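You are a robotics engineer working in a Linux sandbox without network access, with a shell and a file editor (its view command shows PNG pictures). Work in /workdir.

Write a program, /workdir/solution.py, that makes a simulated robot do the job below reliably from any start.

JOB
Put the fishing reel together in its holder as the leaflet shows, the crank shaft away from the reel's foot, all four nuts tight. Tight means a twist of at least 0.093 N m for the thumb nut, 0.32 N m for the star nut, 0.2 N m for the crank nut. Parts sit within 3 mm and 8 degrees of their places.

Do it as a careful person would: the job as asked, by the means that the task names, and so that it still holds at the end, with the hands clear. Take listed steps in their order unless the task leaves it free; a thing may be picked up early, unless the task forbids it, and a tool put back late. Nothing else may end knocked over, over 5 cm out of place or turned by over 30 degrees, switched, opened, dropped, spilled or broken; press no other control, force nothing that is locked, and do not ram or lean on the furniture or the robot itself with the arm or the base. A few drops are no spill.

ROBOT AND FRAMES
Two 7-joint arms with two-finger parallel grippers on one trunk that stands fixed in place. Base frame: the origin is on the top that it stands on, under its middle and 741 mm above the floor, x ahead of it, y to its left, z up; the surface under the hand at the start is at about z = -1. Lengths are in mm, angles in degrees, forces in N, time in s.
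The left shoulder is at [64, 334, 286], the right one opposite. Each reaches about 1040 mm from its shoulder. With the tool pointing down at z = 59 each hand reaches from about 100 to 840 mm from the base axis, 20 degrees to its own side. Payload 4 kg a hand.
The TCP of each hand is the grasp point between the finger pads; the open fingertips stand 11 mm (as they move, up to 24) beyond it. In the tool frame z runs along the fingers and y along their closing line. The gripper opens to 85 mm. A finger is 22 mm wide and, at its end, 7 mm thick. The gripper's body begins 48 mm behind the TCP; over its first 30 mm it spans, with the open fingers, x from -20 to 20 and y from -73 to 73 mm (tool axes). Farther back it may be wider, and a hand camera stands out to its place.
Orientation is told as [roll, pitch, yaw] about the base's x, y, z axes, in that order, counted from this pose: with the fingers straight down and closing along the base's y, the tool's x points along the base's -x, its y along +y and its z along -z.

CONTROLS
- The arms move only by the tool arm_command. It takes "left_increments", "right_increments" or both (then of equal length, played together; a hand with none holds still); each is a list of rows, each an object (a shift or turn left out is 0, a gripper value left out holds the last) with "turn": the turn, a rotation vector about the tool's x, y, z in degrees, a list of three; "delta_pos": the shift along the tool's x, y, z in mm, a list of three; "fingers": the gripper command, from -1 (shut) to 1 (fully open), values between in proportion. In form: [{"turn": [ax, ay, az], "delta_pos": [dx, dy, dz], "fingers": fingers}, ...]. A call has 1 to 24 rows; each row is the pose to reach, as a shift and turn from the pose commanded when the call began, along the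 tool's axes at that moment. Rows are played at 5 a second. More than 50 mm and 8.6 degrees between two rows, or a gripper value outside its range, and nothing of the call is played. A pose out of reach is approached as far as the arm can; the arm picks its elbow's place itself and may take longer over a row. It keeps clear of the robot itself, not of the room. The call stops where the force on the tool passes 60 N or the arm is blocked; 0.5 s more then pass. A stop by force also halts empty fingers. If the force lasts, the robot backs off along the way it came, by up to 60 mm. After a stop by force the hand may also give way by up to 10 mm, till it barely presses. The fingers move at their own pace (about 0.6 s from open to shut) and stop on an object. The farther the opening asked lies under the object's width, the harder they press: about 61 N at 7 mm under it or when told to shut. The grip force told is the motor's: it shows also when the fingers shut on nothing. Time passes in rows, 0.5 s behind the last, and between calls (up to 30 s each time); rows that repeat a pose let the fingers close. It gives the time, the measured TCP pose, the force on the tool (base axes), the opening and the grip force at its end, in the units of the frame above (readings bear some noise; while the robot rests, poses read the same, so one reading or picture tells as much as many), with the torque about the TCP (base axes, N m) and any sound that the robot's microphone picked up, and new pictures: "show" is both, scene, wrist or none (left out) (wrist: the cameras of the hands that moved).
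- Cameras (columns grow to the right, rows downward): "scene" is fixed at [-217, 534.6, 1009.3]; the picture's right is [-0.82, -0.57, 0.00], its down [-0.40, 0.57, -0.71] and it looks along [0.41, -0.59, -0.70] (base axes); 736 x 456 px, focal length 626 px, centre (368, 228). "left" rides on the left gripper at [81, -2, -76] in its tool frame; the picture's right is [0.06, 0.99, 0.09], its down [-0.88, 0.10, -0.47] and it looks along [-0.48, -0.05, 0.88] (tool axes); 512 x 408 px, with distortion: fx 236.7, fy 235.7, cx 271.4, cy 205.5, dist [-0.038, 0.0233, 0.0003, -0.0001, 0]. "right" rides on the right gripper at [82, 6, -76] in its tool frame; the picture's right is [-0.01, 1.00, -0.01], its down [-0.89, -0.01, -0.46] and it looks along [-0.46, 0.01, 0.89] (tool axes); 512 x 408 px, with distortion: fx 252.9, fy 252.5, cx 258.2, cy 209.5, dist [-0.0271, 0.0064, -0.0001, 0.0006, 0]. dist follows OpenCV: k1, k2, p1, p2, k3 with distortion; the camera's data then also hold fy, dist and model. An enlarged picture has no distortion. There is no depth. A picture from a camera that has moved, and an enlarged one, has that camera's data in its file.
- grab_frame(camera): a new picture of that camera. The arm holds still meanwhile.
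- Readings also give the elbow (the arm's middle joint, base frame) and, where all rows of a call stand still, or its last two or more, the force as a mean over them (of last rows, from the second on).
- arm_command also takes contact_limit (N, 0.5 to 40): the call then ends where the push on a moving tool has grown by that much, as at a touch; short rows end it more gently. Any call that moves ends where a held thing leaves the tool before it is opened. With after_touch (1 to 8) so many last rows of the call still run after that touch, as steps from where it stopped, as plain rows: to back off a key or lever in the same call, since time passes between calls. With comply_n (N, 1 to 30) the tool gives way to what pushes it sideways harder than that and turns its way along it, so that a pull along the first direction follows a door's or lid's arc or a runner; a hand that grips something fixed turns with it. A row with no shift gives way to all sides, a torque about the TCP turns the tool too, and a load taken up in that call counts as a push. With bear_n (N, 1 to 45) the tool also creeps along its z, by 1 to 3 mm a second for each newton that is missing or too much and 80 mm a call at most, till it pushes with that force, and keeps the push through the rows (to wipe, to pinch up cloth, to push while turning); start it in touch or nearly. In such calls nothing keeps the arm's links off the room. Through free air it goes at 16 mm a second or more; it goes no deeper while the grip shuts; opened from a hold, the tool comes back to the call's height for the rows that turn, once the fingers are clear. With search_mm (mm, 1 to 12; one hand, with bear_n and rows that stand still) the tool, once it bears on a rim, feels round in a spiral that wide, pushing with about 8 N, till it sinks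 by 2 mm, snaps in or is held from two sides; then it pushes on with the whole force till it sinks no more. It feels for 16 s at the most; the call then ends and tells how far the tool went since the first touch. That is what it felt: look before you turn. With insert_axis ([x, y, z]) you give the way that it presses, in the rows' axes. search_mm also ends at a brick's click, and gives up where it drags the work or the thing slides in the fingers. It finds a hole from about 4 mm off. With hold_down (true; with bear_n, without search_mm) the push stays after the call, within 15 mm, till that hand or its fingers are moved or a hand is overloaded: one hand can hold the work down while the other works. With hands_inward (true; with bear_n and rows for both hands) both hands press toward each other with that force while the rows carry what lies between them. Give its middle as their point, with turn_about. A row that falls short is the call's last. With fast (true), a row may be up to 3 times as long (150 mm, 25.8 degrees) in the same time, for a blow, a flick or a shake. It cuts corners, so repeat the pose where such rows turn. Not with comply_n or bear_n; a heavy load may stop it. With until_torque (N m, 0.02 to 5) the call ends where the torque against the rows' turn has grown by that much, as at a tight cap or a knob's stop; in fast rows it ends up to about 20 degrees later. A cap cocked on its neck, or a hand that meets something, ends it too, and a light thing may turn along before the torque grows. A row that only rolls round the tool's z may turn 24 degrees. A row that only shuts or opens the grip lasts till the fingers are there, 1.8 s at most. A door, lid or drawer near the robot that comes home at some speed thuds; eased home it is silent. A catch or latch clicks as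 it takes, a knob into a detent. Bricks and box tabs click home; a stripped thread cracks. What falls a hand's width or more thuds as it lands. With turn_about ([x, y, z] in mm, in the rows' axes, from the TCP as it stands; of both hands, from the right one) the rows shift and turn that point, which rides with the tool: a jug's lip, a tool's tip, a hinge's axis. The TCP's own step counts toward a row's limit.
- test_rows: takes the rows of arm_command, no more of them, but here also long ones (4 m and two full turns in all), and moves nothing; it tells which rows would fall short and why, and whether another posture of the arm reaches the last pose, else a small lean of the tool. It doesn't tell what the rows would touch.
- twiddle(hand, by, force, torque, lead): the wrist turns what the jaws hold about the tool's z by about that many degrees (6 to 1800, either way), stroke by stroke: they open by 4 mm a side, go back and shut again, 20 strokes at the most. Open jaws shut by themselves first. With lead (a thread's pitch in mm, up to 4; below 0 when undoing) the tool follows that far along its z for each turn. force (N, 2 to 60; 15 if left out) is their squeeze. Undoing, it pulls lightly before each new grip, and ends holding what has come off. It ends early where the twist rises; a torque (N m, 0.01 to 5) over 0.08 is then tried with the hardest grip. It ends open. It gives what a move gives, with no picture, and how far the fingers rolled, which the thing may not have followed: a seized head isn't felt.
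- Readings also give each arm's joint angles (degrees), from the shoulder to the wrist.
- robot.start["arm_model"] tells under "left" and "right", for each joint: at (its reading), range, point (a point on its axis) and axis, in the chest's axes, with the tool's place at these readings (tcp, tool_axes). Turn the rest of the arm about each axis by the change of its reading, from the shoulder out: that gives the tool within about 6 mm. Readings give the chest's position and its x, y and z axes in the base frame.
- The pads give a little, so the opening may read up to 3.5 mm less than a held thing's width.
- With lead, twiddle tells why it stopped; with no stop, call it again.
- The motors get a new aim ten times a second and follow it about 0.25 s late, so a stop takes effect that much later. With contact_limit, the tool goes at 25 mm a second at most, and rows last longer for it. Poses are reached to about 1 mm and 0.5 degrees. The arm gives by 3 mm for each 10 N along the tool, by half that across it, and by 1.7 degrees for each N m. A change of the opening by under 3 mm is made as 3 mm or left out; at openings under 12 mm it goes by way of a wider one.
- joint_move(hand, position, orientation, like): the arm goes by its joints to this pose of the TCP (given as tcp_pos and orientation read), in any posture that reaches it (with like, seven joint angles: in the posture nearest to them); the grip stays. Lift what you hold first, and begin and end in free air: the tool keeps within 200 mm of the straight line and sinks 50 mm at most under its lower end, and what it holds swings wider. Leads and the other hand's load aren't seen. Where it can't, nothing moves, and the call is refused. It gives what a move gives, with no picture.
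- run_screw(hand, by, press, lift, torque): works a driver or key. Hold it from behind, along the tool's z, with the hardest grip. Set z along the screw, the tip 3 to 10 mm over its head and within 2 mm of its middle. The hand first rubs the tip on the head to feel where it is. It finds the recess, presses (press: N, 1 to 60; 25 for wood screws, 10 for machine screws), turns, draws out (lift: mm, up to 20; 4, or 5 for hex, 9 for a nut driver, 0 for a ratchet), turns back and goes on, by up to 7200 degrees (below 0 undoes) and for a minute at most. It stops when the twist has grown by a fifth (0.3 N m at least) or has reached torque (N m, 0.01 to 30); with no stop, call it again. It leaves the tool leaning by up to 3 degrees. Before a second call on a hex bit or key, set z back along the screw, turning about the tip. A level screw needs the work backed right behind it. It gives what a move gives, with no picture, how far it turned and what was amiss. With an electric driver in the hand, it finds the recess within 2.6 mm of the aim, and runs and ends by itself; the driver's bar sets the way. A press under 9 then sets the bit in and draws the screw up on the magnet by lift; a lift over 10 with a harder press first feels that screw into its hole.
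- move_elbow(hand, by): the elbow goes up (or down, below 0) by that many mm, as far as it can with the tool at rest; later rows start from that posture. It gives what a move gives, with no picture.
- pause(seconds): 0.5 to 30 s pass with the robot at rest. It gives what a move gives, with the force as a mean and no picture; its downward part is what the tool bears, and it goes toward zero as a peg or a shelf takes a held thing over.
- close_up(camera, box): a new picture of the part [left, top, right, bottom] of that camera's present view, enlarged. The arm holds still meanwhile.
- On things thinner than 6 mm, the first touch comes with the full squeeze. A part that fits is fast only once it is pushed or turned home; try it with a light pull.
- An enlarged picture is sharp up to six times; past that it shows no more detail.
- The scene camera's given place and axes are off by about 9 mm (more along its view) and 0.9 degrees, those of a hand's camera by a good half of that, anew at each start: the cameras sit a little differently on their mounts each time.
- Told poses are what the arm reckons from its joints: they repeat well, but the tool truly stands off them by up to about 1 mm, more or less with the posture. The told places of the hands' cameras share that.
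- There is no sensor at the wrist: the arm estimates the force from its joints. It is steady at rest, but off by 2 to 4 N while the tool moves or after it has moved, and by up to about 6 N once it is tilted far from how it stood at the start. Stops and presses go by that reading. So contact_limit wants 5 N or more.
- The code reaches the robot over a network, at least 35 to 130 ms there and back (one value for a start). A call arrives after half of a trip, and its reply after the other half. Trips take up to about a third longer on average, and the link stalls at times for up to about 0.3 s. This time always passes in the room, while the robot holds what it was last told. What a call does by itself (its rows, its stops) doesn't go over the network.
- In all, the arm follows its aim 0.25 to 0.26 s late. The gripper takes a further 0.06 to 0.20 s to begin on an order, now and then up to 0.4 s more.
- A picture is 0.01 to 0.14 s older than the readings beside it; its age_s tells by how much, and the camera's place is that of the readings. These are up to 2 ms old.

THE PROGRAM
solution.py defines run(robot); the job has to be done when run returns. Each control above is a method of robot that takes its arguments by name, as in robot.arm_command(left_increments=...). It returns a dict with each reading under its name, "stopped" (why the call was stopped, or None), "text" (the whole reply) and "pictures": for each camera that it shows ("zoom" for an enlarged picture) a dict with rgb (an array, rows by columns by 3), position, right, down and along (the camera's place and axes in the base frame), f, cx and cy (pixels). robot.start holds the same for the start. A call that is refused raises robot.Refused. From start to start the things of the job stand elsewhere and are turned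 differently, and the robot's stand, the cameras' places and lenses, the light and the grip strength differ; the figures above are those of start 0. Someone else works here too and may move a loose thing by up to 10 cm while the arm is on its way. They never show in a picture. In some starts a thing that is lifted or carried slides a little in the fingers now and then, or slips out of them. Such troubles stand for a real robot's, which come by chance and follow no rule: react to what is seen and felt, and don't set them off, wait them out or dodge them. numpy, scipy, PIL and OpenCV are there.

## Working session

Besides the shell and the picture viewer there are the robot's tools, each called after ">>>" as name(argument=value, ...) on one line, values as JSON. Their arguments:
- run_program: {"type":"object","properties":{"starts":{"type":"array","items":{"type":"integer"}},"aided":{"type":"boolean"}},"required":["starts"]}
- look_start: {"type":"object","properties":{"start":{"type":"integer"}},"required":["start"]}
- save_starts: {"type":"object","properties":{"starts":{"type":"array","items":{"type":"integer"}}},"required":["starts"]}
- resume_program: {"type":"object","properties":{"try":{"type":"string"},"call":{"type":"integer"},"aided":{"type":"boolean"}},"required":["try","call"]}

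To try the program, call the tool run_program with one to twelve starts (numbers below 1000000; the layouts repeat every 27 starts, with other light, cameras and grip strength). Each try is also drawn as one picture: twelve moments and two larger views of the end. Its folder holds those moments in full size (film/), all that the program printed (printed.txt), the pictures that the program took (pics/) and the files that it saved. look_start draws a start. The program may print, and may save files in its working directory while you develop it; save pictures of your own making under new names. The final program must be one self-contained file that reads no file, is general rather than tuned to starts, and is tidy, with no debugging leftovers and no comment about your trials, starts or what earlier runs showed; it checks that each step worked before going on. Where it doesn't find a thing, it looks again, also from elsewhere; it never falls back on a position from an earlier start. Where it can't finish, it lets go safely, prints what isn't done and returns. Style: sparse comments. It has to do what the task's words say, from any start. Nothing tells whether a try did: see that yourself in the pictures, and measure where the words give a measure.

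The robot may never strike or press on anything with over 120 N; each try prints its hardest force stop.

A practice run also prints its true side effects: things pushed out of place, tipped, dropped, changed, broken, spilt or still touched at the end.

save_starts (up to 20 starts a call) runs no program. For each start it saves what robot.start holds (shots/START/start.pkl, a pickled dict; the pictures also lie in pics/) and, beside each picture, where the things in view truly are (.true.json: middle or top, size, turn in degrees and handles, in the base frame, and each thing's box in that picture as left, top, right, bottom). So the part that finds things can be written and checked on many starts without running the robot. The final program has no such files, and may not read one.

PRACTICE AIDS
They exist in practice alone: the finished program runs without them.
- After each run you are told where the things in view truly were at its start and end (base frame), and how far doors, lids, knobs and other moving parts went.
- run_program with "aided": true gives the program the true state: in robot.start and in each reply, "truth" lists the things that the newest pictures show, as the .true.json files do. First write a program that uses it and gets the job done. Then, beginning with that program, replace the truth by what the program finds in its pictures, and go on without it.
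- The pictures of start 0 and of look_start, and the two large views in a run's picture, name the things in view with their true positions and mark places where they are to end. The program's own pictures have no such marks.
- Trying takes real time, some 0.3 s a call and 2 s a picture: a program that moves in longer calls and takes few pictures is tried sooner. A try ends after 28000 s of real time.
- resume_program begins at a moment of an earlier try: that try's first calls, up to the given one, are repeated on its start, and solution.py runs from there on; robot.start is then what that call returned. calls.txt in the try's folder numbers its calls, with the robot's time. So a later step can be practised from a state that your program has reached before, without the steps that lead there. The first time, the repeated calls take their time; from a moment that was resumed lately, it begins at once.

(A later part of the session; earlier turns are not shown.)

```bash
cd /workdir && cat src/f_bench.py src/g_finding.py
```

```text
from e_arm import *  #DEV


# ---------------------------------------------------------------- moving about the bench

LOOKOUT = 370
MAST = Shape().solid(56, -15, 50).solid(44, 50, 92).box(-118, 70, -28, 28, 88, 112).solid(20, 100, 1200, (-8, 0))
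COLUMN = Shape().solid(48, -300, 60).box(-52, 52, -52, 52, -300, -282)
WALL = Shape().box(-1200, 1200, 110, 1500, 0, 1200)
OVER_REEL = Shape().solid(56, -140, 0)


class Bench:
    """What is known to stand on the bench, and safe ways for the arms among it."""

    def __init__(self, robot):
        self.robot = robot
        self.arms = [Arm(robot, "left"), Arm(robot, "right")]
        self.table = -4
        self.trunk = [Body(MAST, np.eye(4))] + [Body(COLUMN, pose(arm.shoulder)) for arm in self.arms]
        self.holder = self.leaflet = self.frame = None
        self.reel, self.loose, self.cartons = [], [], []
        self.cruise = LOOKOUT - 25

    def other(self, arm):
        return self.arms[arm is self.arms[0]]

    @property
    def reel_top(self):
        return max(part.T[2, 3] + part.kind.height for part in self.reel)

    def bodies(self, without=()):
        known = self.trunk + self.loose + [self.holder]
        known += [Thing(part.kind, self.frame @ part.T) for part in self.reel if part not in without]
        known += [self.leaflet, Body(WALL, self.leaflet.T)] if self.leaflet else []
        return [body for body in known if body and body not in without]

    def obstacles(self, without=()):
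        return self.bodies(without) + self.cartons

    def look(self, arm, point, radius, without=()):
        view = arm.look(point, radius)
        view.screens += self.bodies(without) + self.other(arm).links()
        return view

    def route(self, arm, goal, width):
        """A low way to the goal that keeps well clear of everything, and the share of clearance that it lacks."""
        a, b = arm.coordinates(arm.aim), arm.coordinates(goal)
        bodies = self.obstacles() + self.other(arm).links()
        bodies += [Body(OVER_REEL, self.frame @ up(self.reel_top))] if self.reel else []
        ends = [arm.balls([arm.aim], arm.width, arm.load), arm.balls([goal], width, arm.load)]
        wanted = np.minimum(gaps(np.vstack(ends), bodies) - 2, 20)
        hang = max(c[2] - (balls[:, 2] - balls[:, 3]).min() for c, balls in zip((a, b), ends))
        lowest = max(a[2], b[2], self.table + self.cruise + hang)

        def way(stops):
            stops[:, 2] = stops[:, 2].clip(lowest, max(lowest, 420))
            poses = arm.path([a, *stops, b], 30 if arm.load else 42) or [goal]
            balls = np.vstack([arm.balls(poses[:2], arm.width, arm.load), arm.balls(poses[1:] or poses, width, arm.load)])
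            lack = (wanted - gaps(balls, bodies, 25)) / np.maximum(wanted, 3)
            strain = max(map(arm.strain, poses)) - max(1.03, arm.strain(arm.aim))
            return norm(lack.clip(0)) + (0.5 + strain) * (strain > 0), poses, stops

        best = (np.inf,)
        for radius, rise in product((None, 300, 190), (0, 35, 70, 120, 190, 290)):
            if best[0] > 0.15:
                stops = [np.r_[c[0], r or c[1], lowest + rise, c[3:]] for c, r in ((a, 0), (a, radius), (b, radius), (b, 0))]
                best = min(best, way(np.array(stops)), key=first)
        for shake in np.random.default_rng(0).normal(size=(80, 4, 7)) * [4, 25, 20, 0, 0, 0, 12]:
            if best[0] > 0.15:
                best = min(best, way(best[2] + shake), key=first)
        return best[:2]

    def follow(self, arm, poses, width):
        """Goes along a way. Its ends and stretches near the robot itself are played as rows,
        the rest as moves of the joints, which keep the elbow up."""
        if norm(change(arm.aim, poses[0])[:3]) > 48:
            arm.line(poses[0], 30)
        if len(poses) > 6:
            robot = self.trunk + self.other(arm).links()
            if not arm.play(poses[:2]):
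                return False
            arm.straighten()
            poses = poses[2:]
            while len(poses) > 2 and not arm.stopped:
                hop = arm.hop(poses[:-2])
                poses = poses[len(hop):]
                free = gaps(arm.balls([arm.aim] + hop, OPEN, arm.load), robot).min() > 20
                if not (free and arm.reach(hop[-1], arm.posture(hop[-1])) or arm.play(hop)):
                    return False
            if arm.stopped:
                return False
        return arm.play(poses, width)

    def travel(self, arm, goal, width=None):
        for _ in range(3):
            if width is not None and width < arm.width - 5:
                arm.grip(width)
            lack, poses = self.route(arm, goal, arm.width if width is None else width)
            if lack > .15: log('  tight route', arm.name, lack, arm.coordinates(arm.aim), arm.coordinates(goal))  #LOG
            if lack > 0.75:
                raise Trouble("no free way for the %s arm" % arm.name)
            if self.follow(arm, poses, width) and arm.line(goal, width=width, rest=True):
                return
            if arm.stopped:
                break
        raise Trouble("the %s arm was held up on its way" % arm.name)

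    def park(self, arm, point):
        """Keeps this arm folded up, away from the point and from the reel."""
        def nearness(T):
            return -min(norm((T[:3, 3] - point)[:2]), 400) - min(norm((T - self.frame)[:2, 3]), 450) / 2

        now, bodies = arm.coordinates(arm.aim), self.obstacles() + self.other(arm).links()
        folded = abs(now[1] - 235) + abs(now[2] - 410) < 10
        spots = [arm.placed([arm.side * azimuth, 235, 410, 0, 0, 0, 0]) for azimuth in range(-150, 151, 15)]
        for T in sorted(spots, key=lambda T: nearness(T) + abs(bearing(arm.wrist(T)) - now[0]) / 4):
            if folded and nearness(arm.aim) < nearness(T) + 30:
                return
            if gaps(arm.balls([T], OPEN), bodies).min() > 30 and self.route(arm, T, OPEN)[0] < 0.6:
                return self.travel(arm, T, OPEN)

    def send(self, arm, goal, width=None):
        """Makes room for the arm and takes it to the goal."""
        self.park(self.other(arm), goal[:3, 3])
        self.travel(arm, goal, width)
from f_bench import *  #DEV


# ---------------------------------------------------------------- finding things

CELL = 50
FAINT, LIKELY, SURE = 0.16, 0.25, 0.42


def best_match(views, shapes, poses, reach, step):
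    """The score and pose at which the shapes agree best with the views, within reach of any of the poses."""
    shifts, best = lattice(reach, step), (-1, None)
    for T in poses:
        scores = np.mean([agreement(view, shape, T, shifts, step) for view in views for shape in shapes], axis=0)
        if scores.max() > best[0]:
            best = float(scores.max()), pose(shifts[scores.argmax()]) @ T
    return best


def refine(views, shapes, T, spread, reaches, about=(0, 0, 0)):
    def moved(x):
        return nudge(T @ pose(about), x) @ inv(pose(about))

    pairs = list(product(views, shapes))
    return moved(fit(pairs, lambda x: len(pairs) * [moved(x)], spread, reaches)[0])


def spun(kind, T, period, step):
    """T turned about the vertical through the part's middle, in turns that move its rim by step."""
    period = 360 if 10 < slant(T) < 170 else period
    count = max(1, round(np.radians(period) * kind.extent / step))
    middle = pose(apply(T, kind.middle))
    return [middle @ rz(period * k / count) @ inv(middle) @ T for k in range(count)]


def tinted(view, kind, T, shifts):
    uv = view.project(apply(T, kind.spots) + shifts[:, None])
    return sample(view.colours[kind.colour].view(np.uint8), uv).mean(1) > 0.45


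def locate(views, kind, T, reach, rise=1):
    """The part as the views show it, sought within reach of T and about rise above or below."""
    step = max(kind.step / 3.5, 2 * views[-1].scale(T[:3, 3]), kind.extent / 40)
    toward = unit(views[-1].eye - T[:3, 3])
    poses = [pose(d * toward) @ P for P in spun(kind, T, kind.sketch_period, 2 * kind.step)
             for d in ((-8, 0, 8, 16) if rise > 2 else (0,))]
    expected, (_, T) = T, best_match(views[-1:], [kind.sketch], poses, reach, kind.step)
    if kind.sketch is not kind.shape:
        count = round(np.radians(kind.period) * kind.radius / step)
        _, T = best_match(views, [kind.shape], [T @ rz(kind.period * k / count) for k in range(count)], 3, step)
    T = refine(views, [kind.shape], T, (3, 3, rise, 0.3, 0.3, 5), (1.5 * kind.step, 1.5 * step, 0.7), kind.middle)
    coloured = tinted(views[-1], kind, T, np.zeros((1, 3)))[0]
    return Thing(kind, kind.aligned(T, expected), likeness(views[-1], kind.shape, T) * (1 if coloured else 0.7))


def suspects(view, kind, rest, cell, ground):
    """The best score and pose for such a part within a cell of the bench."""
    shifts = lattice(CELL / 2, kind.step)
    shifts[:, 2] = ground(cell + shifts) - cell[2]
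    T = pose(cell) @ kind.resting(rx(rest))
    shifts, best = shifts[view.shows(apply(T, kind.middle) + 2 * Z + shifts)], (0, None)
    for P in spun(kind, T, kind.sketch_period, 2.5 * kind.step) if len(shifts) else ():
        likely = shifts[tinted(view, kind, P, shifts)]
        if len(likely):
            scores = agreement(view, kind.sketch, P, likely, kind.step, 60, screened=False)
            if scores.max() > best[0]:
                best = scores.max(), pose(likely[scores.argmax()]) @ P
    return best


def busy(view, cell):
    uv = view.project(cell + 10 * Z + lattice(0.7 * CELL, 1.5))
    return np.percentile(norm(sample(view.directions(2), uv / 2), axis=1), 99) > 0.55


def overlap(a, b):
    if {a.kind, b.kind} == {BLOCK, SPOOL}:
        return False
    inner = [np.vstack([t.middle, t.middle + 0.7 * (apply(t.T, t.shape.skin) - t.middle)]) for t in (a, b)]
    return min(t.shape.distance(t.local(points)).min() for t, points in zip((b, a), inner)) < -1


class Finder(Bench):
    def __init__(self, robot, wanted):
        super().__init__(robot)
        self.wanted, self.overviews, self.stands = wanted, [], []

    def cells(self):
        points = lattice(600, CELL) + (self.frame[:3, 3] * FLAT if self.reel else [300, 0, 0]) + self.table * Z
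        if not self.leaflet:
            return points[(points[:, 0] > 0) & (points[:, 0] < 500)]
        return points[abs(self.leaflet.local(points)[:, 1] + 380) < 320]

    def overview(self, arm):
        view, cells = arm.enlarge(), self.cells()
        view.screens += self.trunk + self.other(arm).links()
        cells = cells[view.shows(cells)]
        if len(cells) > 12:
            view.grey = arm.grey = np.median(sample(view.smooth, view.project(cells)), axis=0)
        self.overviews = self.overviews[:30] + [view]
        return view

    def sight_frame(self, arm):
        """Blue things in the arm's view, rated by how well they pass for the frame on its square holder."""
        wide, shapes = self.overview(arm), [dish_shape(), HOLDER.shape]
        _, _, stats, middles = cv2.connectedComponentsWithStats(wide.colours["blue"].astype(np.uint8))
        for i in 1 + np.argsort(-stats[1:, 4])[:3]:
            spot = wide.on_level(middles[i], self.table + BOARD + 12) - 12 * Z
            if stats[i, 4] > 150 and norm(spot) < 900:
                view = arm.look(spot + 20 * Z, 130)
                _, T = best_match([view], shapes, [pose(spot) @ rz(a) for a in range(0, 90, 5)], 32, 4)
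                T = refine([view], shapes, T, (8, 8, 10, 0.7, 0.7, 4), (7, 4, 2))
                score, T = best_match([view], shapes, [T], 0, 2.5)
                log('  frame?', arm.name, spot, score, _)  #LOG
                yield score, T

    def find_frame(self):
        sightings = []
        for arm in self.arms:
            arm.line(up(390 - arm.aim[2, 3]) @ arm.aim, 30, OPEN, rest=True)
            sightings += self.sight_frame(arm)
        for arm in self.arms:
            T = arm.placed([np.clip(arm.coordinates(arm.aim)[0], -20, 20), 270, 400, 0, 0, 0, 0])
            arm.reach(T, arm.posture(T))
        for (azimuth, yaw), arm in product(((-25, 125), (-25, -125), (30, -125), (30, 125)), self.arms):
            if len(self.overviews) > 3 and max((score for score, _ in sightings), default=0) > 0.45:
                break
            self.travel(arm, arm.placed([arm.side * azimuth, 260, 390, 0, 0, 0, arm.side * yaw]))
            sightings += self.sight_frame(arm)
        score, T = max(sightings, key=first, default=(0, None))
        if score < 0.32:
            raise Trouble("the reel frame was not found")
        self.frame = pose(T[:3, 3] * FLAT + (self.table + BOARD) * Z) @ rz(bearing(T[:, 0]))
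        self.reel, self.holder = [Thing(FRAME, np.eye(4))], Thing(HOLDER, self.frame)

    def find_leaflet(self):
        views = self.overviews + [View(self.robot.grab_frame(camera="scene")["pictures"]["scene"])]
        around = [self.frame @ rz(a) @ pose((0, 330, -BOARD)) for a in range(0, 360, 3)]
        score, T = best_match(views, [LEAFLET.shape], around, 128, 8)
        log('  leaflet', score, six(T))  #LOG
        self.leaflet = Thing(LEAFLET, T)
        self.measure_leaflet()

    def measure_leaflet(self):
        T = up(self.table - self.leaflet.T[2, 3]) @ self.leaflet.T
        self.leaflet.T = refine(self.overviews, [LEAFLET.shape], T, (10, 10, 0.1, 0.01, 0.01, 3), (12, 8, 5))

    def calibrate(self, arm):
        """Measures the frame and how the camera sits on the hand, from pictures all round and a touch."""
        centre, views = self.frame[:3, 3], []
        middle = arm.coordinates(tool(centre + 140 * Z, 0))
        turn = 1 if arm.coordinates(arm.aim)[6] > 0 else -1
        for out, rise, yaw in ((0, 80, 130), (0, 0, 130), (0, 0, 45), (0, 0, -45), (0, 0, -130), (55, 0, -80), (-55, 0, -80)):
            c = np.r_[middle[0], min(middle[1], 640) + out, middle[2] + rise, 0, 0, 0, turn * yaw]
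            c[2] += max(0, 230 - c[1])
            self.send(arm, arm.placed(c), OPEN)
            views.append(arm.look(centre + 30 * Z, 95))
            self.overview(arm)
            self.cruise = 0

        def placing(x):
            error = inv(pose(x[6:9], x[9:]))
            return [view.T @ error @ inv(view.told) @ nudge(self.frame, x) for view in views]

        spread = (10, 10, 0.5, 0.1, 0.1, 3, 6, 6, 8, 0.6, 0.6, 0.6)
        x, _ = fit([(view, dish_shape()) for view in views], placing, spread, (20, 16, 12, 8, 5, 3, 2))
        scores = [sum(agreement(view, FRAME.shape, T @ rz(yaw), np.zeros((1, 3)), 3, 400)[0]
                      for view, T in zip(views[::2], placing(x)[::2])) for yaw in range(0, 360, 3)]
        self.frame = self.frame @ rz(3 * np.argmax(scores))
        x, quality = fit([(view, FRAME.shape) for view in views], placing, spread, (4, 2, 1, 1), x)
        log('  calibrated', arm.name, x, quality)  #LOG
        if quality < 0.45:
            raise Trouble("the reel frame could not be measured")
        arm.correction, self.frame = pose(x[6:9], x[9:]), nudge(self.frame, x)
        self.touch_rod(arm)
        self.cruise = LOOKOUT - 25
        for view in views + self.overviews:
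            view.T = view.told @ view.arm.correction
        level = pose(self.frame[:3, 3]) @ rz(bearing(self.frame[:, 0]))
        _, T = best_match(views[::2], [HOLDER.shape], [level @ rz(a) for a in range(-44, 45, 2)], 3, 3)
        self.holder.T = refine(views, [HOLDER.shape], T, (3, 3, 0.01, 0.01, 0.01, 2), (4, 2))
        self.table = self.frame[2, 3] - BOARD

    def touch_rod(self, arm):
        """Pictures leave open how high the cameras sit; a fingertip laid on a rod's end settles that."""
        yaw = bearing(-arm.aim[:, 0])
        rods = [tool(apply(self.frame, (*at, FRAME.height)), yaw) @ pose((0, 3, -tip(0))) for at in (ROD_A, ROD_B)]
        T = min(rods, key=arm.strain)
        if arm.strain(up(30) @ T) > 0.97 or arm.strain(T) > 0.97:
            return
        self.travel(arm, up(30) @ T, 0)
        if arm.feel(up(-14) @ T, 2) and arm.rise(4) and arm.feel(up(-8) @ arm.aim, 0.7):
            error = arm.T[2, 3] - T[2, 3]
            log('  touch', arm.name, error, arm.width, arm.force)  #LOG
            self.frame = up(error) @ self.frame
            for each in self.arms:
                each.correction = inv(each.mount) @ up(-error) @ each.mount @ each.correction
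        arm.rise(30)

    def lookouts(self, cells):
        """Poses high over the bench, each with the cells that its camera would show well."""
        obstacles, bodies = self.obstacles(), [body for body in self.bodies(self.loose + self.reel) if body is not self.holder]
        for arm, azimuth, radius, yaw in product(self.arms, range(-140, 141, 20), (220, 360, 500), range(-100, 101, 50)):
            T = arm.placed([azimuth, radius, self.table + LOOKOUT, 0, 0, 0, yaw])
            if arm.side * azimuth >= -80 and gaps(arm.balls([T], OPEN), obstacles).min() > 40:
                eye, uv = arm.camera(T)[:3, 3], arm.pixels(T, cells)
                shown = ((uv > 22) & (uv < np.array(arm.lens["rgb"].shape[1::-1]) - 22)).all(1)
                shown &= unit(eye - cells)[:, 2] > 0.72
                shown[shown] = in_sight(eye, cells[shown] + 10 * Z, bodies + [Body(finger_shape(OPEN), T)])
                yield arm, T, shown

    def ground(self, points):
        """The height at which a part would rest at each point."""
        heights = [np.full(len(points), self.table)]
        for body in self.bodies():
            flat = isinstance(body, Thing) and body.kind in (HOLDER, BLOCK, FRAME, PLATE, COVER) and slant(body.T) < 5
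            if flat and norm(points - body.centre, axis=1).min() < 170:
                heights.append(body.T[2, 3] + body.shape.top(body.local(points)))
        return np.max(heights, axis=0)

    def note(self, thing):
        """Keeps a sighting, unless the same spot or all parts of its kind are better accounted for."""
        def worth(t):
            return t.score + min(t.kind.extent, 50) / 400

        rivals = [t for t in self.loose if overlap(t, thing)]
        if thing.score > LIKELY and all(worth(t) < worth(thing) for t in rivals):
            self.loose = [t for t in self.loose if t not in rivals] + [thing]
            spare = self.known(thing.kind)[self.wanted.count(thing.kind):]
            self.loose = [t for t in self.loose if t not in spare]

    def known(self, kind):
        return sorted((t for t in self.loose if t.kind is kind), key=lambda t: -t.score)

    def missing(self, kind):
        return self.wanted.count(kind) - sum(t.score > SURE for t in self.known(kind))

    def examine(self, arm, kind, T, reach, without=()):
        """A close look for the part within reach of T, also higher or lower than expected."""
        view = self.look(arm, apply(T, kind.middle), kind.extent + reach + 2, without)
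        thing = locate([view], kind, T, reach)
        if thing.score < 0.55:
            raised = locate([view], kind, T, reach, 6)
            thing = raised if raised.score > thing.score + 0.08 and raised.T[2, 3] > self.table - 3 else thing
        return thing, view

    def scan(self, arm, cells, sought):
        """Searches these cells from where the arm stands, for each (kind, rest) that is still missing."""
        wide, uv = self.overview(arm), arm.pixels(arm.T, cells + 10 * Z)
        middles = np.array([*product((0.195, 0.5, 0.805), repeat=2)]) * arm.lens["rgb"].shape[1::-1]
        nearest = norm(uv[:, None] - middles, axis=2).argmin(1)
        tiles = {i: arm.enlarge(*middles[i], 80) for i in set(nearest)}
        cells = [(cell, tiles[i]) for cell, i in zip(cells, nearest) if busy(tiles[i], cell)]
        for kind, rest in sought:
            if self.missing(kind) <= 0:
                continue
            for view in [wide, *tiles.values()]:
                view.screens[1:] = self.bodies([t for t in self.loose if t.score < SURE]) + self.other(arm).links()
            found = [suspects(wide if kind.radius > 25 else tile, kind, rest, cell, self.ground) for cell, tile in cells]
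            tried = []
            for _, T in sorted((f for f in found if f[0] > 0.2), key=lambda f: -f[0]):
                doubtful = [t for t in self.loose if t.score < SURE]
                taken = any(overlap(t, Thing(kind, T)) for t in self.loose + tried if t not in doubtful)
                if not taken and self.missing(kind) > 0 and len(tried) < 2 + 2 * self.wanted.count(kind):
                    tried.append(Thing(kind, T))
                    thing, view = self.examine(arm, kind, T, 7, doubtful)
                    if thing.score > LIKELY: log('    suspect', kind.name, rest, _, thing.score, thing.middle)  #LOG
                    self.note(thing)
        wide.screens[1:] = self.trunk + self.other(arm).links()

    def search(self, sought, stands, near=None, least=0):
        """Looks over the bench, or round one place, from fresh lookouts till nothing sought is missing."""
        cells = self.cells()
        centre, reach = (self.frame[:3, 3], 420) if near is None else (near, 110)
        weights = np.exp(-(norm((cells - centre) * FLAT, axis=1) / reach) ** 2)
        cells, weights = cells[weights > 0.07], weights[weights > 0.07]
        lookouts = list(self.lookouts(cells))
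        for count in range(stands):
            if count >= least and all(self.missing(kind) <= 0 for kind, _ in sought):
                break

            def gain(lookout):
                arm, T, shown = lookout
                used = sum(norm(arm.camera(T)[:3, 3] - eye) < 90 for eye in self.stands[-8:])
                return weights[shown].sum() * 0.6 ** used * np.exp(-norm(change(arm.aim, T)) / 3000)

            arm, T, shown = max(lookouts, key=gain)
            self.stands.append(arm.camera(T)[:3, 3])
            log('  stand', arm.name, arm.coordinates(T), shown.sum(), [k.name for k, r in sought if not r and self.missing(k) > 0])  #LOG
            try:
                self.send(arm, T, OPEN)
            except Trouble:
                continue
            self.scan(arm, cells[shown], sought)
            weights[shown] *= 0.12

    def find_cartons(self):
        """The cartons beside the leaflet: footprints that look brown from all sides, taken as tall."""
        grid = np.mgrid[-850:850:8, -300:200:8, 4:5]
        points = apply(self.leaflet.T, grid.reshape(3, -1).T)
        votes = np.zeros(len(points))
        for view in self.overviews:
            mask = cv2.morphologyEx(view.colours["brown"].view(np.uint8), cv2.MORPH_CLOSE, np.ones((7, 7)))
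            mask = ndimage.binary_fill_holes(mask).view(np.uint8)
            seen, seen_above = (view.shows(p) & in_sight(view.eye, p, [self.leaflet]) for p in (points, points + 65 * Z))
            brown, brown_above = (sample(mask, view.project(p)) > 0 for p in (points, points + 65 * Z))
            votes += seen * ((brown & (brown_above | ~seen_above)) - 0.55)
        filled = (votes > 0) & (self.ground(points) < self.table + 5)
        labels, count = ndimage.label(ndimage.binary_opening(filled.reshape(grid.shape[1:3]), np.ones((3, 3))))
        feet = [points[labels.ravel() == i + 1] for i in range(count)]
        self.cartons = [Body(Shape().prism(foot[ConvexHull(foot[:, :2]).vertices, :2], -20, 305), up(self.table))
                        for foot in feet if len(foot) > 70 and self.leaflet.local(foot)[:, 1].max() > -50]

    def survey(self):
        self.find_frame()
        self.find_leaflet()
        for arm in self.arms:
            self.calibrate(arm)
        self.measure_leaflet()
        kinds = sorted(set(self.wanted), key=lambda kind: -kind.radius - 100 * (kind is SPOOL))
        self.search([(kind, 0) for kind in kinds] + [(SPOOL, 22), (PILLAR, 90), (BLOCK, 0)], 6, least=3)
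        self.find_cartons()
        self.cruise = 80
        log('surveyed', six(self.frame), *[(t.kind.name, round(t.score, 2), t.middle.round().tolist()) for t in self.loose])  #LOG

    def find(self, kind, near=None):
        """Searches for a part, first round the place where it was last."""
        sought = [(kind, rest) for rest in (0, *kind.rests)]
        if near is not None:
            self.search(sought, 3, near)
        if not self.known(kind) or self.known(kind)[0].score < 0.35:
            self.search(sought, 6)
```

```bash
cd /workdir && cat src/h_grasps.py src/i_handling.py
```

```text
from g_finding import *  #DEV


# ---------------------------------------------------------------- choosing a grasp

LEANS = (0, 12, -12, 25, -25, 45, -45, 56, -56)


@lru_cache(maxsize=2048)
def pad_place(kind, hold, spin, tilt, upward, later):
    """Where the fingertips' end goes, so that the pads hold as much of the part as they can and stay off
    the bench, now and when the part is tipped by later. The axes are the part's, turned by spin."""
    ends = lattice(24, 0.8, b=Z) + hold.middle[2, 3] * Z
    across, sideways, along = ry(tilt)[:3, :3].T
    axis = np.linspace(hold.z0, hold.z1, 24)[:, None] * Z - ends[:, None]
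    worth = np.sqrt(np.minimum(11 - abs(axis @ across), 15 - abs(axis @ along - 15)).clip(0)).sum(1)
    ends, worth = ends[worth > 0], worth[worth > 0]
    own = pose((*hold.axle, 0)) @ rz(spin)
    skin = apply(inv(own), kind.shape.skin)
    for vertical, wanted, weight in ((np.array(upward), 1.6, 1e3), (ry(later)[2, :3], 1.6, 0.17)):
        lowest = ends @ vertical - 11 * abs(across @ vertical) - (hold.width / 2 + 12) * abs(vertical[1])
        worth *= (1 - weight * ((skin @ vertical).min() + wanted - lowest).clip(0)).clip(0)
    for x, side, z in product((-11, 0, 11), (-1, 1), (0, 12)):
        rim = ends + x * across + side * (hold.width / 2 + 3) * sideways + z * along
        worth *= kind.shape.distance(apply(own, rim)) > 1.8
    return ends[worth.argmax()] if worth.max() > 1 else None


class Grasp:
    """A way to hold a part: spun about its axis and tilted about the fingers' closing line.
    It serves to fit the part on seat or, without a seat, to put it down tipped by later."""

    def __init__(self, arm, thing, hold, spin, tilt=0, later=0):
        self.arm, self.thing, self.hold, self.spin, self.tilt, self.later = arm, thing, hold, spin, tilt, later
        self.opening, self.cost, self.seat = hold.width + 14, 0, None
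        upward = (thing.T @ rz(spin))[2, :3]
        plain = not tilt and hold is thing.kind.holds[0] and upward[2] > 0.999
        end = hold.z0 * Z if plain else pad_place(thing.kind, hold, round(spin) % (thing.kind.period or 1),
                                                  round(tilt), tuple(upward.round(2)), round(later))
        self.possible = end is not None
        if self.possible:
            self.tool = pose((*hold.axle, 0)) @ rz(spin) @ tool(end, 0, tilt) @ up(-tip(hold.width))

    def poses(self, T):
        """The tool at the part, just clear of it and well back from it."""
        at = T @ self.tool
        nearest = apply(inv(self.tool), self.thing.shape.skin)[:, 2].min()
        over = at @ up(max(nearest - tip(self.opening) - 7, -40))
        return [at, over, over @ up(-60)]

    def laid(self):
        """The part as it is put down, with its middle over the origin."""
        return self.thing.kind.resting(ry(self.later) @ rz(-self.spin))


class Planner(Finder):
    def __init__(self, robot, wanted):
        super().__init__(robot, wanted)
        self.failed = []

    def awkwardness(self, arm, poses, width, bodies):
        """A cost for working at these poses, from the joints' ends and the nearness of other things."""
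        strain = max(map(arm.strain, poses))
        if strain > 0.97:
            return np.inf
        balls = arm.balls(poses, width)
        clear = gaps(balls, bodies, 30)
        if clear.min() < 0.5 or (balls[:, 2] - 1.2 * balls[:, 3]).min() < self.table - 1.5:
            return np.inf
        repeats = sum(a is arm and norm(change(T, poses[0])) < 25 for a, T in self.failed)
        return 8 * np.exp(-clear / 5).sum() + 2 * strain ** 4 + 4 * repeats

    def rate(self, grasp):
        if not grasp.possible:
            return np.inf
        arm, thing, narrow = grasp.arm, grasp.thing, grasp.hold.width + 7
        poses, bodies = grasp.poses(thing.T), self.obstacles([thing])
        cost = self.awkwardness(arm, poses, grasp.opening, bodies)
        if cost > 3:
            cost, grasp.opening = min((cost, grasp.opening), (1 + self.awkwardness(arm, poses, narrow, bodies), narrow))
        if cost == np.inf or gaps(arm.balls(poses[:2], narrow), [thing])[0] < 0:
            return np.inf
        hidden = not in_sight(arm.camera(poses[1])[:3, 3], thing.middle[None], bodies)[0]
        parked = arm.T[2, 3] > LOOKOUT + 20
        return cost + (180 - slant(poses[0])) / 20 + 2 * hidden + 0.4 * parked + abs(arm.coordinates(poses[0])[6]) / 300

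    def ranked(self, grasps):
        for grasp in grasps:
            grasp.cost += self.rate(grasp)
        return sorted((grasp for grasp in grasps if grasp.cost < np.inf), key=lambda grasp: grasp.cost)

    def working_pose(self, step, yaw, height):
        hold = step.kind.holds[0]
        return self.frame @ tool(np.add((*step.at, height + hold.z0 + tip(hold.width)), (*hold.axle, 0)), yaw)

    def mounting_cost(self, arm, step, yaw):
        """The cost of fitting the part with the camera facing along yaw, in the frame's axes."""
        poses = [self.working_pose(step, yaw, height) for height in (step.seat, self.reel_top + 15)]
        cost = self.awkwardness(arm, poses, step.opening, self.obstacles(self.reel if step.twist else ()))
        top = apply(self.frame, [(*step.at, step.seat + step.kind.height)])
        eye = arm.camera(poses[0])[:3, 3]
        hidden = not in_sight(eye, top + 12 * unit(eye - top), self.bodies())[0]
        turn = arm.coordinates(poses[0])[6]
        return cost + 1.5 * hidden + (abs(turn - STROKE) / 30 if step.twist else abs(turn) / 300)

    def direct(self, thing, step):
        """Grasps that also serve for fitting the part, each with the seat that suits it."""
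        hold, period = thing.kind.holds[0], (not step.twist and thing.kind.period) or 15
        costs = {(arm, k): self.mounting_cost(arm, step, 15 * k) for arm in self.arms for k in range(24)}
        grasps = [Grasp(arm, thing, hold, spin) for arm, spin in product(self.arms, hold.spins)]
        for grasp in grasps:
            cost, yaw = min((costs[grasp.arm, round((yaw + grasp.spin) / 15) % 24], yaw)
                            for yaw in step.yaw + np.arange(0, 359, period))
            grasp.cost, grasp.seat = cost - min(20, *costs.values()), pose((*step.at, step.seat)) @ rz(yaw)
        return self.ranked(grasps) if slant(thing.T) < 40 else []

    def righting(self, thing):
        """Grasps by which the part can be put down again, the cheaper the nearer to upright that leaves it."""
        kind, grasps, tipped = thing.kind, [], slant(thing.T)
        for hold in kind.holds:
            level = bearing(thing.T[2]) + np.array([0, 180])
            spins = level if 4 < tipped < 176 and len(hold.spins) > 6 else hold.spins
            for spin, lean in product(spins, LEANS):
                upward = (thing.T @ rz(spin))[2, :3]
                now = bearing([upward[2], -upward[0]])
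                stages = [(sign * angle, 4 * rank) for rank, angle in enumerate(kind.stages) for sign in {1, -1 if rank else 1}
                          if angle < tipped - 15 or not rank]
                for later, cost in stages + [(now, 12)] * int(tipped > 40):
                    tilt = wrap(lean - now)
                    if abs(upward[1]) < 0.4 and abs(wrap(later + tilt)) < 60:
                        for arm in self.arms:
                            grasps.append(Grasp(arm, thing, hold, spin, tilt, later))
                            grasps[-1].cost = cost + abs(wrap(later + tilt)) / 20 + 2 * (hold is not kind.holds[0])
        return grasps

    def open_spots(self, radius, without):
        """Bare places on the bench near the reel, with a cost for each, the handiest first."""
        centre = self.frame[:3, 3] * FLAT + self.table * Z
        spots = centre + lattice(300, 20)
        room = np.min([body.shape.distance(body.local(spots + 8 * Z)) for body in self.obstacles(without)], axis=0) - radius
        able = [arm for arm in self.arms if arm.strain(arm.placed([*arm.coordinates(tool(centre, 0))[:2], 110, 0, 0, 0, 0])) < 0.85]
        reach = np.min([abs(norm((spots - arm.shoulder)[:, :2], axis=1) - 460) for arm in able or self.arms], axis=0)
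        cost = norm(spots - centre, axis=1) / 100 + (reach / 170) ** 4 + 6 * np.exp(-room / 25)
        patches = spots[:, None] + lattice(radius + 15, (radius + 15) / 4)
        bare = np.zeros(len(spots), bool)
        for view in self.overviews:
            uv = view.project(patches)
            bare |= (view.inside(uv) & sample(view.colours["grey"].view(np.uint8), uv)).mean(1) > 0.97
        cost += 5 * ~bare
        usable = (room > 25) & (norm(spots, axis=1) > 170) & (abs(self.leaflet.local(spots)[:, 1] + 350) < 180)
        return sorted(zip(cost[usable], spots[usable]), key=first)[:240:4]

    def resting_place(self, grasp, held, spots):
        """The cost and pose of the best place to put down a part that the hand holds like this."""
        kind, best, bodies = grasp.thing.kind, (np.inf, None), self.obstacles([grasp.thing])
        again = abs(grasp.later) > 80
        for (cost, spot), yaw in product(spots[::3] if again else spots, range(0, 360, 30)):
            if cost + 1 + 6 * again < best[0]:
                place = pose(spot) @ rz(yaw) @ grasp.laid()
                poses = [up(height) @ place @ inv(held) for height in (5, 45, 100)]
                cost += self.awkwardness(grasp.arm, poses, grasp.hold.width + 20, bodies)
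                if again and cost + 5 < best[0]:
                    following = self.ranked([g for g in self.righting(Thing(kind, place)) if g.cost < 12])
                    cost += following[0].cost if following else 20
                elif again:
                    continue
                best = min(best, (cost, place), key=first)
        return best

    def relay(self, thing):
        """The best grasp for moving the part to a handier place or pose."""
        kind, best, tried = thing.kind, None, set()
        ends = [thing.T] + [thing.T @ kind.reversal] * int(kind.reversible and slant(thing.T) > 60)
        spots = self.open_spots(kind.extent if slant(thing.T) > 40 else kind.radius, [thing])
        self.loose.remove(thing)
        for grasp in self.ranked([grasp for T in ends for grasp in self.righting(Thing(kind, T))]):
            sort = grasp.arm, grasp.hold, round(grasp.tilt / 6), round(grasp.later / 6)
            if sort not in tried and (not best or grasp.cost + 2 < best.cost):
                tried.add(sort)
                grasp.cost += self.resting_place(grasp, inv(grasp.tool), spots)[0]
                best = grasp if grasp.cost < (best.cost if best else np.inf) else best
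        self.loose.append(thing)
        if best:
            thing.T, best.thing = best.thing.T, thing
        return [best] if best else []

    def plan(self, step):
        """A grasp for fitting the part or, failing that, for first moving it or a neighbour that is in the way."""
        def price(grasp):
            stacked = slant(grasp.thing.T) < 5 and grasp.thing.T[2, 3] > self.table + 8
            return grasp.cost - 3 * stacked + 3 * (grasp.seat is None)

        things = self.known(step.kind)
        things = [t for t in things if t.score > SURE] or things[:1]
        grasps = [grasp for thing in things for grasp in self.direct(thing, step)]
        if min(map(price, grasps), default=np.inf) > 9:
            grasps += [grasp for thing in things for grasp in self.relay(thing)]
        for other in sorted(self.loose, key=lambda t: norm(t.middle - things[0].middle) - t.kind.extent):
            if not grasps and other.kind.holds and other not in things and norm(other.middle - things[0].middle) < 130:
                grasps = self.relay(other)
        if not grasps:
            raise Trouble("the %s cannot be gripped where it is" % step.kind.name)
        return min(grasps, key=price)
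from h_grasps import *  #DEV


# ---------------------------------------------------------------- taking and putting down

class Handler(Planner):
    def approach(self, grasp):
        """Goes over the part and looks at it and its neighbours; None if it is not quite where it was."""
        arm, thing = grasp.arm, grasp.thing
        self.send(arm, grasp.poses(thing.T)[2], max(grasp.opening, 45))
        seen, view = self.examine(arm, thing.kind, thing.T, 14, [thing])
        moved = norm(change(grasp.poses(thing.T)[0], grasp.poses(seen.T)[0]))
        log('  hover', seen.score, change(thing.T, seen.T)); snap('hover' + thing.kind.name, view, [(seen.shape, seen.T)])  #LOG
        if seen.score < LIKELY:
            self.loose.remove(thing)
            self.find(thing.kind, thing.middle)
            return None
        thing.T, thing.score = seen.T, max(seen.score, thing.score)
        others = [t for t in self.loose if t is not thing]
        for other, gap in zip(others, gaps(arm.balls(grasp.poses(thing.T)[:1], grasp.opening), others)):
            if gap < 12:
                again, _ = self.examine(arm, other.kind, other.T, 8, [other])
                other.T = again.T if again.score > SURE else other.T
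        return view if moved < 12 and self.rate(grasp) < grasp.cost + 2 else None

    def pick(self, grasp, first_view):
        arm, thing, kind = grasp.arm, grasp.thing, grasp.thing.kind
        if not arm.line(grasp.poses(thing.T)[1], width=grasp.opening, rest=True):
            raise Trouble("the hand did not get to the " + kind.name)
        view = self.look(arm, thing.middle, kind.extent + 5, [thing])
        T = refine([first_view, view], [kind.shape], thing.T, (2, 2, 1.5, 0.3, 0.3, 4), (3, 1.5, 0.7, 0.5), kind.middle)
        log('  over', likeness(view, kind.shape, T), change(thing.T, T), 'z', T[2, 3] - self.table, truly(kind, T)); snap('over' + kind.name, view, [(kind.shape, T)])  #LOG
        if likeness(view, kind.shape, T) < FAINT:
            raise Trouble("the %s has moved" % kind.name)
        thing.T = T
        at, over, _ = grasp.poses(T)
        arm.line(up(-3) @ over, 4, rest=True)
        if arm.feel(at, 3):
            if arm.T[2, 3] > at[2, 3] + 2.5:
                raise Trouble("the fingers met something beside the " + kind.name)
            arm.rise(1)
        arm.grip(0)
        arm.grip(0)
        if not -4 < arm.width - kind.width < 2.5:
            raise Trouble("the fingers missed the " + kind.name)
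        self.loose.remove(thing)
        arm.load, arm.load_seen = Thing(kind, inv(arm.T) @ T), None
        self.measure_load(arm)

    def measure_load(self, arm):
        """Follows the part in the fingers by how its picture has changed since it was taken."""
        kind, grip = arm.load.kind, arm.load.kind.grip
        view = self.look(arm, apply(arm.T, arm.load.middle), kind.extent + 7)

        def fitted(H, spread, reaches):
            x, _ = fit([(view, kind.shape)], lambda x: [view.tool @ nudge(H @ grip, x) @ inv(grip)], spread, reaches)
            H = nudge(H @ grip, x) @ inv(grip)
            return Thing(kind, H, likeness(view, kind.shape, view.tool @ H))

        loose = (1.5, 0.4, 2, 0.7, 2, 2)
        if not arm.load_seen:
            before = arm.load.T  #LOG
            arm.load = fitted(arm.load.T, (0.4, 1, 0.2, 1, 0.5, 3), (2, 1, 0.5))
            arm.load_seen = fitted(arm.load.T, loose, (1, 0.5, 0.5))
            log('  gripped', arm.width, arm.load.score, change(before @ grip, arm.load.T @ grip), 'bias', change(arm.load.T @ grip, arm.load_seen.T @ grip), 'at', (arm.load.T @ grip)[:3, 3]); snap('grip' + kind.name, view, [(kind.shape, view.tool @ arm.load.T)])  #LOG
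            return
        last = arm.load_seen
        seen = fitted(last.T, loose, (1, 0.5))
        if seen.score < 0.8 * last.score:
            tries = [fitted(nudge(last.T @ grip, np.array([x, 0, z, 0, turn, 0])) @ inv(grip), (2, 0.4, 3, 1, 6, 4), (3, 2, 1, 0.5))
                     for x, z, turn in product((-3, 0, 3), (-3, 0, 3, 7), (-10, 0, 10))]
            seen = max([seen] + tries, key=lambda t: t.score)
        log('  in hand', arm.width, seen.score, change(last.T @ grip, seen.T @ grip), truly(kind, view.tool @ arm.load.T))  #LOG
        if seen.score < 0.8 * last.score or norm(change(last.T @ grip, seen.T @ grip)) > 1.5: log('  SLID'); snap('slid' + kind.name, view, [(kind.shape, view.tool @ seen.T)])  #LOG
        if arm.width < kind.width - 4.5 or seen.score < 0.45 * last.score:
            raise Trouble("the %s slipped" % kind.name)
        if norm(change(last.T @ grip, seen.T @ grip) * [1, 1, 1, 0.5, 0.5, 0.5]) > 0.6:
            arm.load.T, arm.load_seen = seen.T @ inv(last.T) @ arm.load.T, seen

    def release(self, arm, opening, height):
        arm.load = None
        arm.grip(opening)
        arm.rise(height)

    def set_down(self, arm):
        kind = arm.load.kind
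        _, T = self.free_spot(arm, arm.load)
        if T is None:
            raise Trouble("no room to put down the " + kind.name)
        place = T @ arm.load.T
        self.send(arm, up(25) @ T)
        self.measure_load(arm)
        T = place @ inv(arm.load.T)
        if not arm.feel(up(5) @ T, 4):
            arm.feel(up(-8) @ T, 1)
        log('  set down', six(inv(place) @ arm.T @ arm.load.T), place[:3, 3])  #LOG
        self.loose.append(Thing(kind, place))
        self.release(arm, kind.width + 20, 45)

    def fetch(self, step):
        """Takes a part for this step in a grasp that serves for fitting it."""
        for _ in range(8):
            if not self.known(step.kind):
                self.find(step.kind)
            if not self.known(step.kind):
                raise Trouble("no %s was found" % step.kind.name)
            grasp = self.plan(step)
            arm, at = grasp.arm, grasp.poses(grasp.thing.T)[0]
            log(' plan', arm.name, grasp.thing.middle, 'spin', grasp.spin, 'tilt', grasp.tilt, 'open', grasp.opening, 'cost', grasp.cost, 'relay' if grasp.seat is None else '')  #LOG
            try:
                view = self.approach(grasp)
                if not view:
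                    continue
                self.pick(grasp, view)
            except Trouble as trouble:
                log('  TROUBLE', trouble)  #LOG
                self.failed.append((arm, at))
                if norm(change(arm.T, at)[:3]) < 70:
                    self.release(arm, grasp.opening, 25)
                continue
            if not arm.rise(22):
                raise Trouble("the %s did not come up" % step.kind.name)
            if grasp.seat is not None:
                return arm, grasp.seat
            self.set_down(arm)
        raise Trouble("the %s could not be picked up" % step.kind.name)

    def recover(self):
        """Puts down what a hand still holds, and looks for what it has lost."""
        for arm in self.arms:
            if not arm.load:
                continue
            kind = arm.load.kind
            arm.grip(0)
            try:
                if arm.width < kind.width - 4.5:
                    raise Trouble("the %s slipped" % kind.name)
                self.set_down(arm)
            except Trouble as trouble:
                log('  TROUBLE in recovery', trouble)  #LOG
                last = apply(arm.T, arm.load.middle)
                self.release(arm, kind.width + 10, 30)
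                self.find(kind, last)
```

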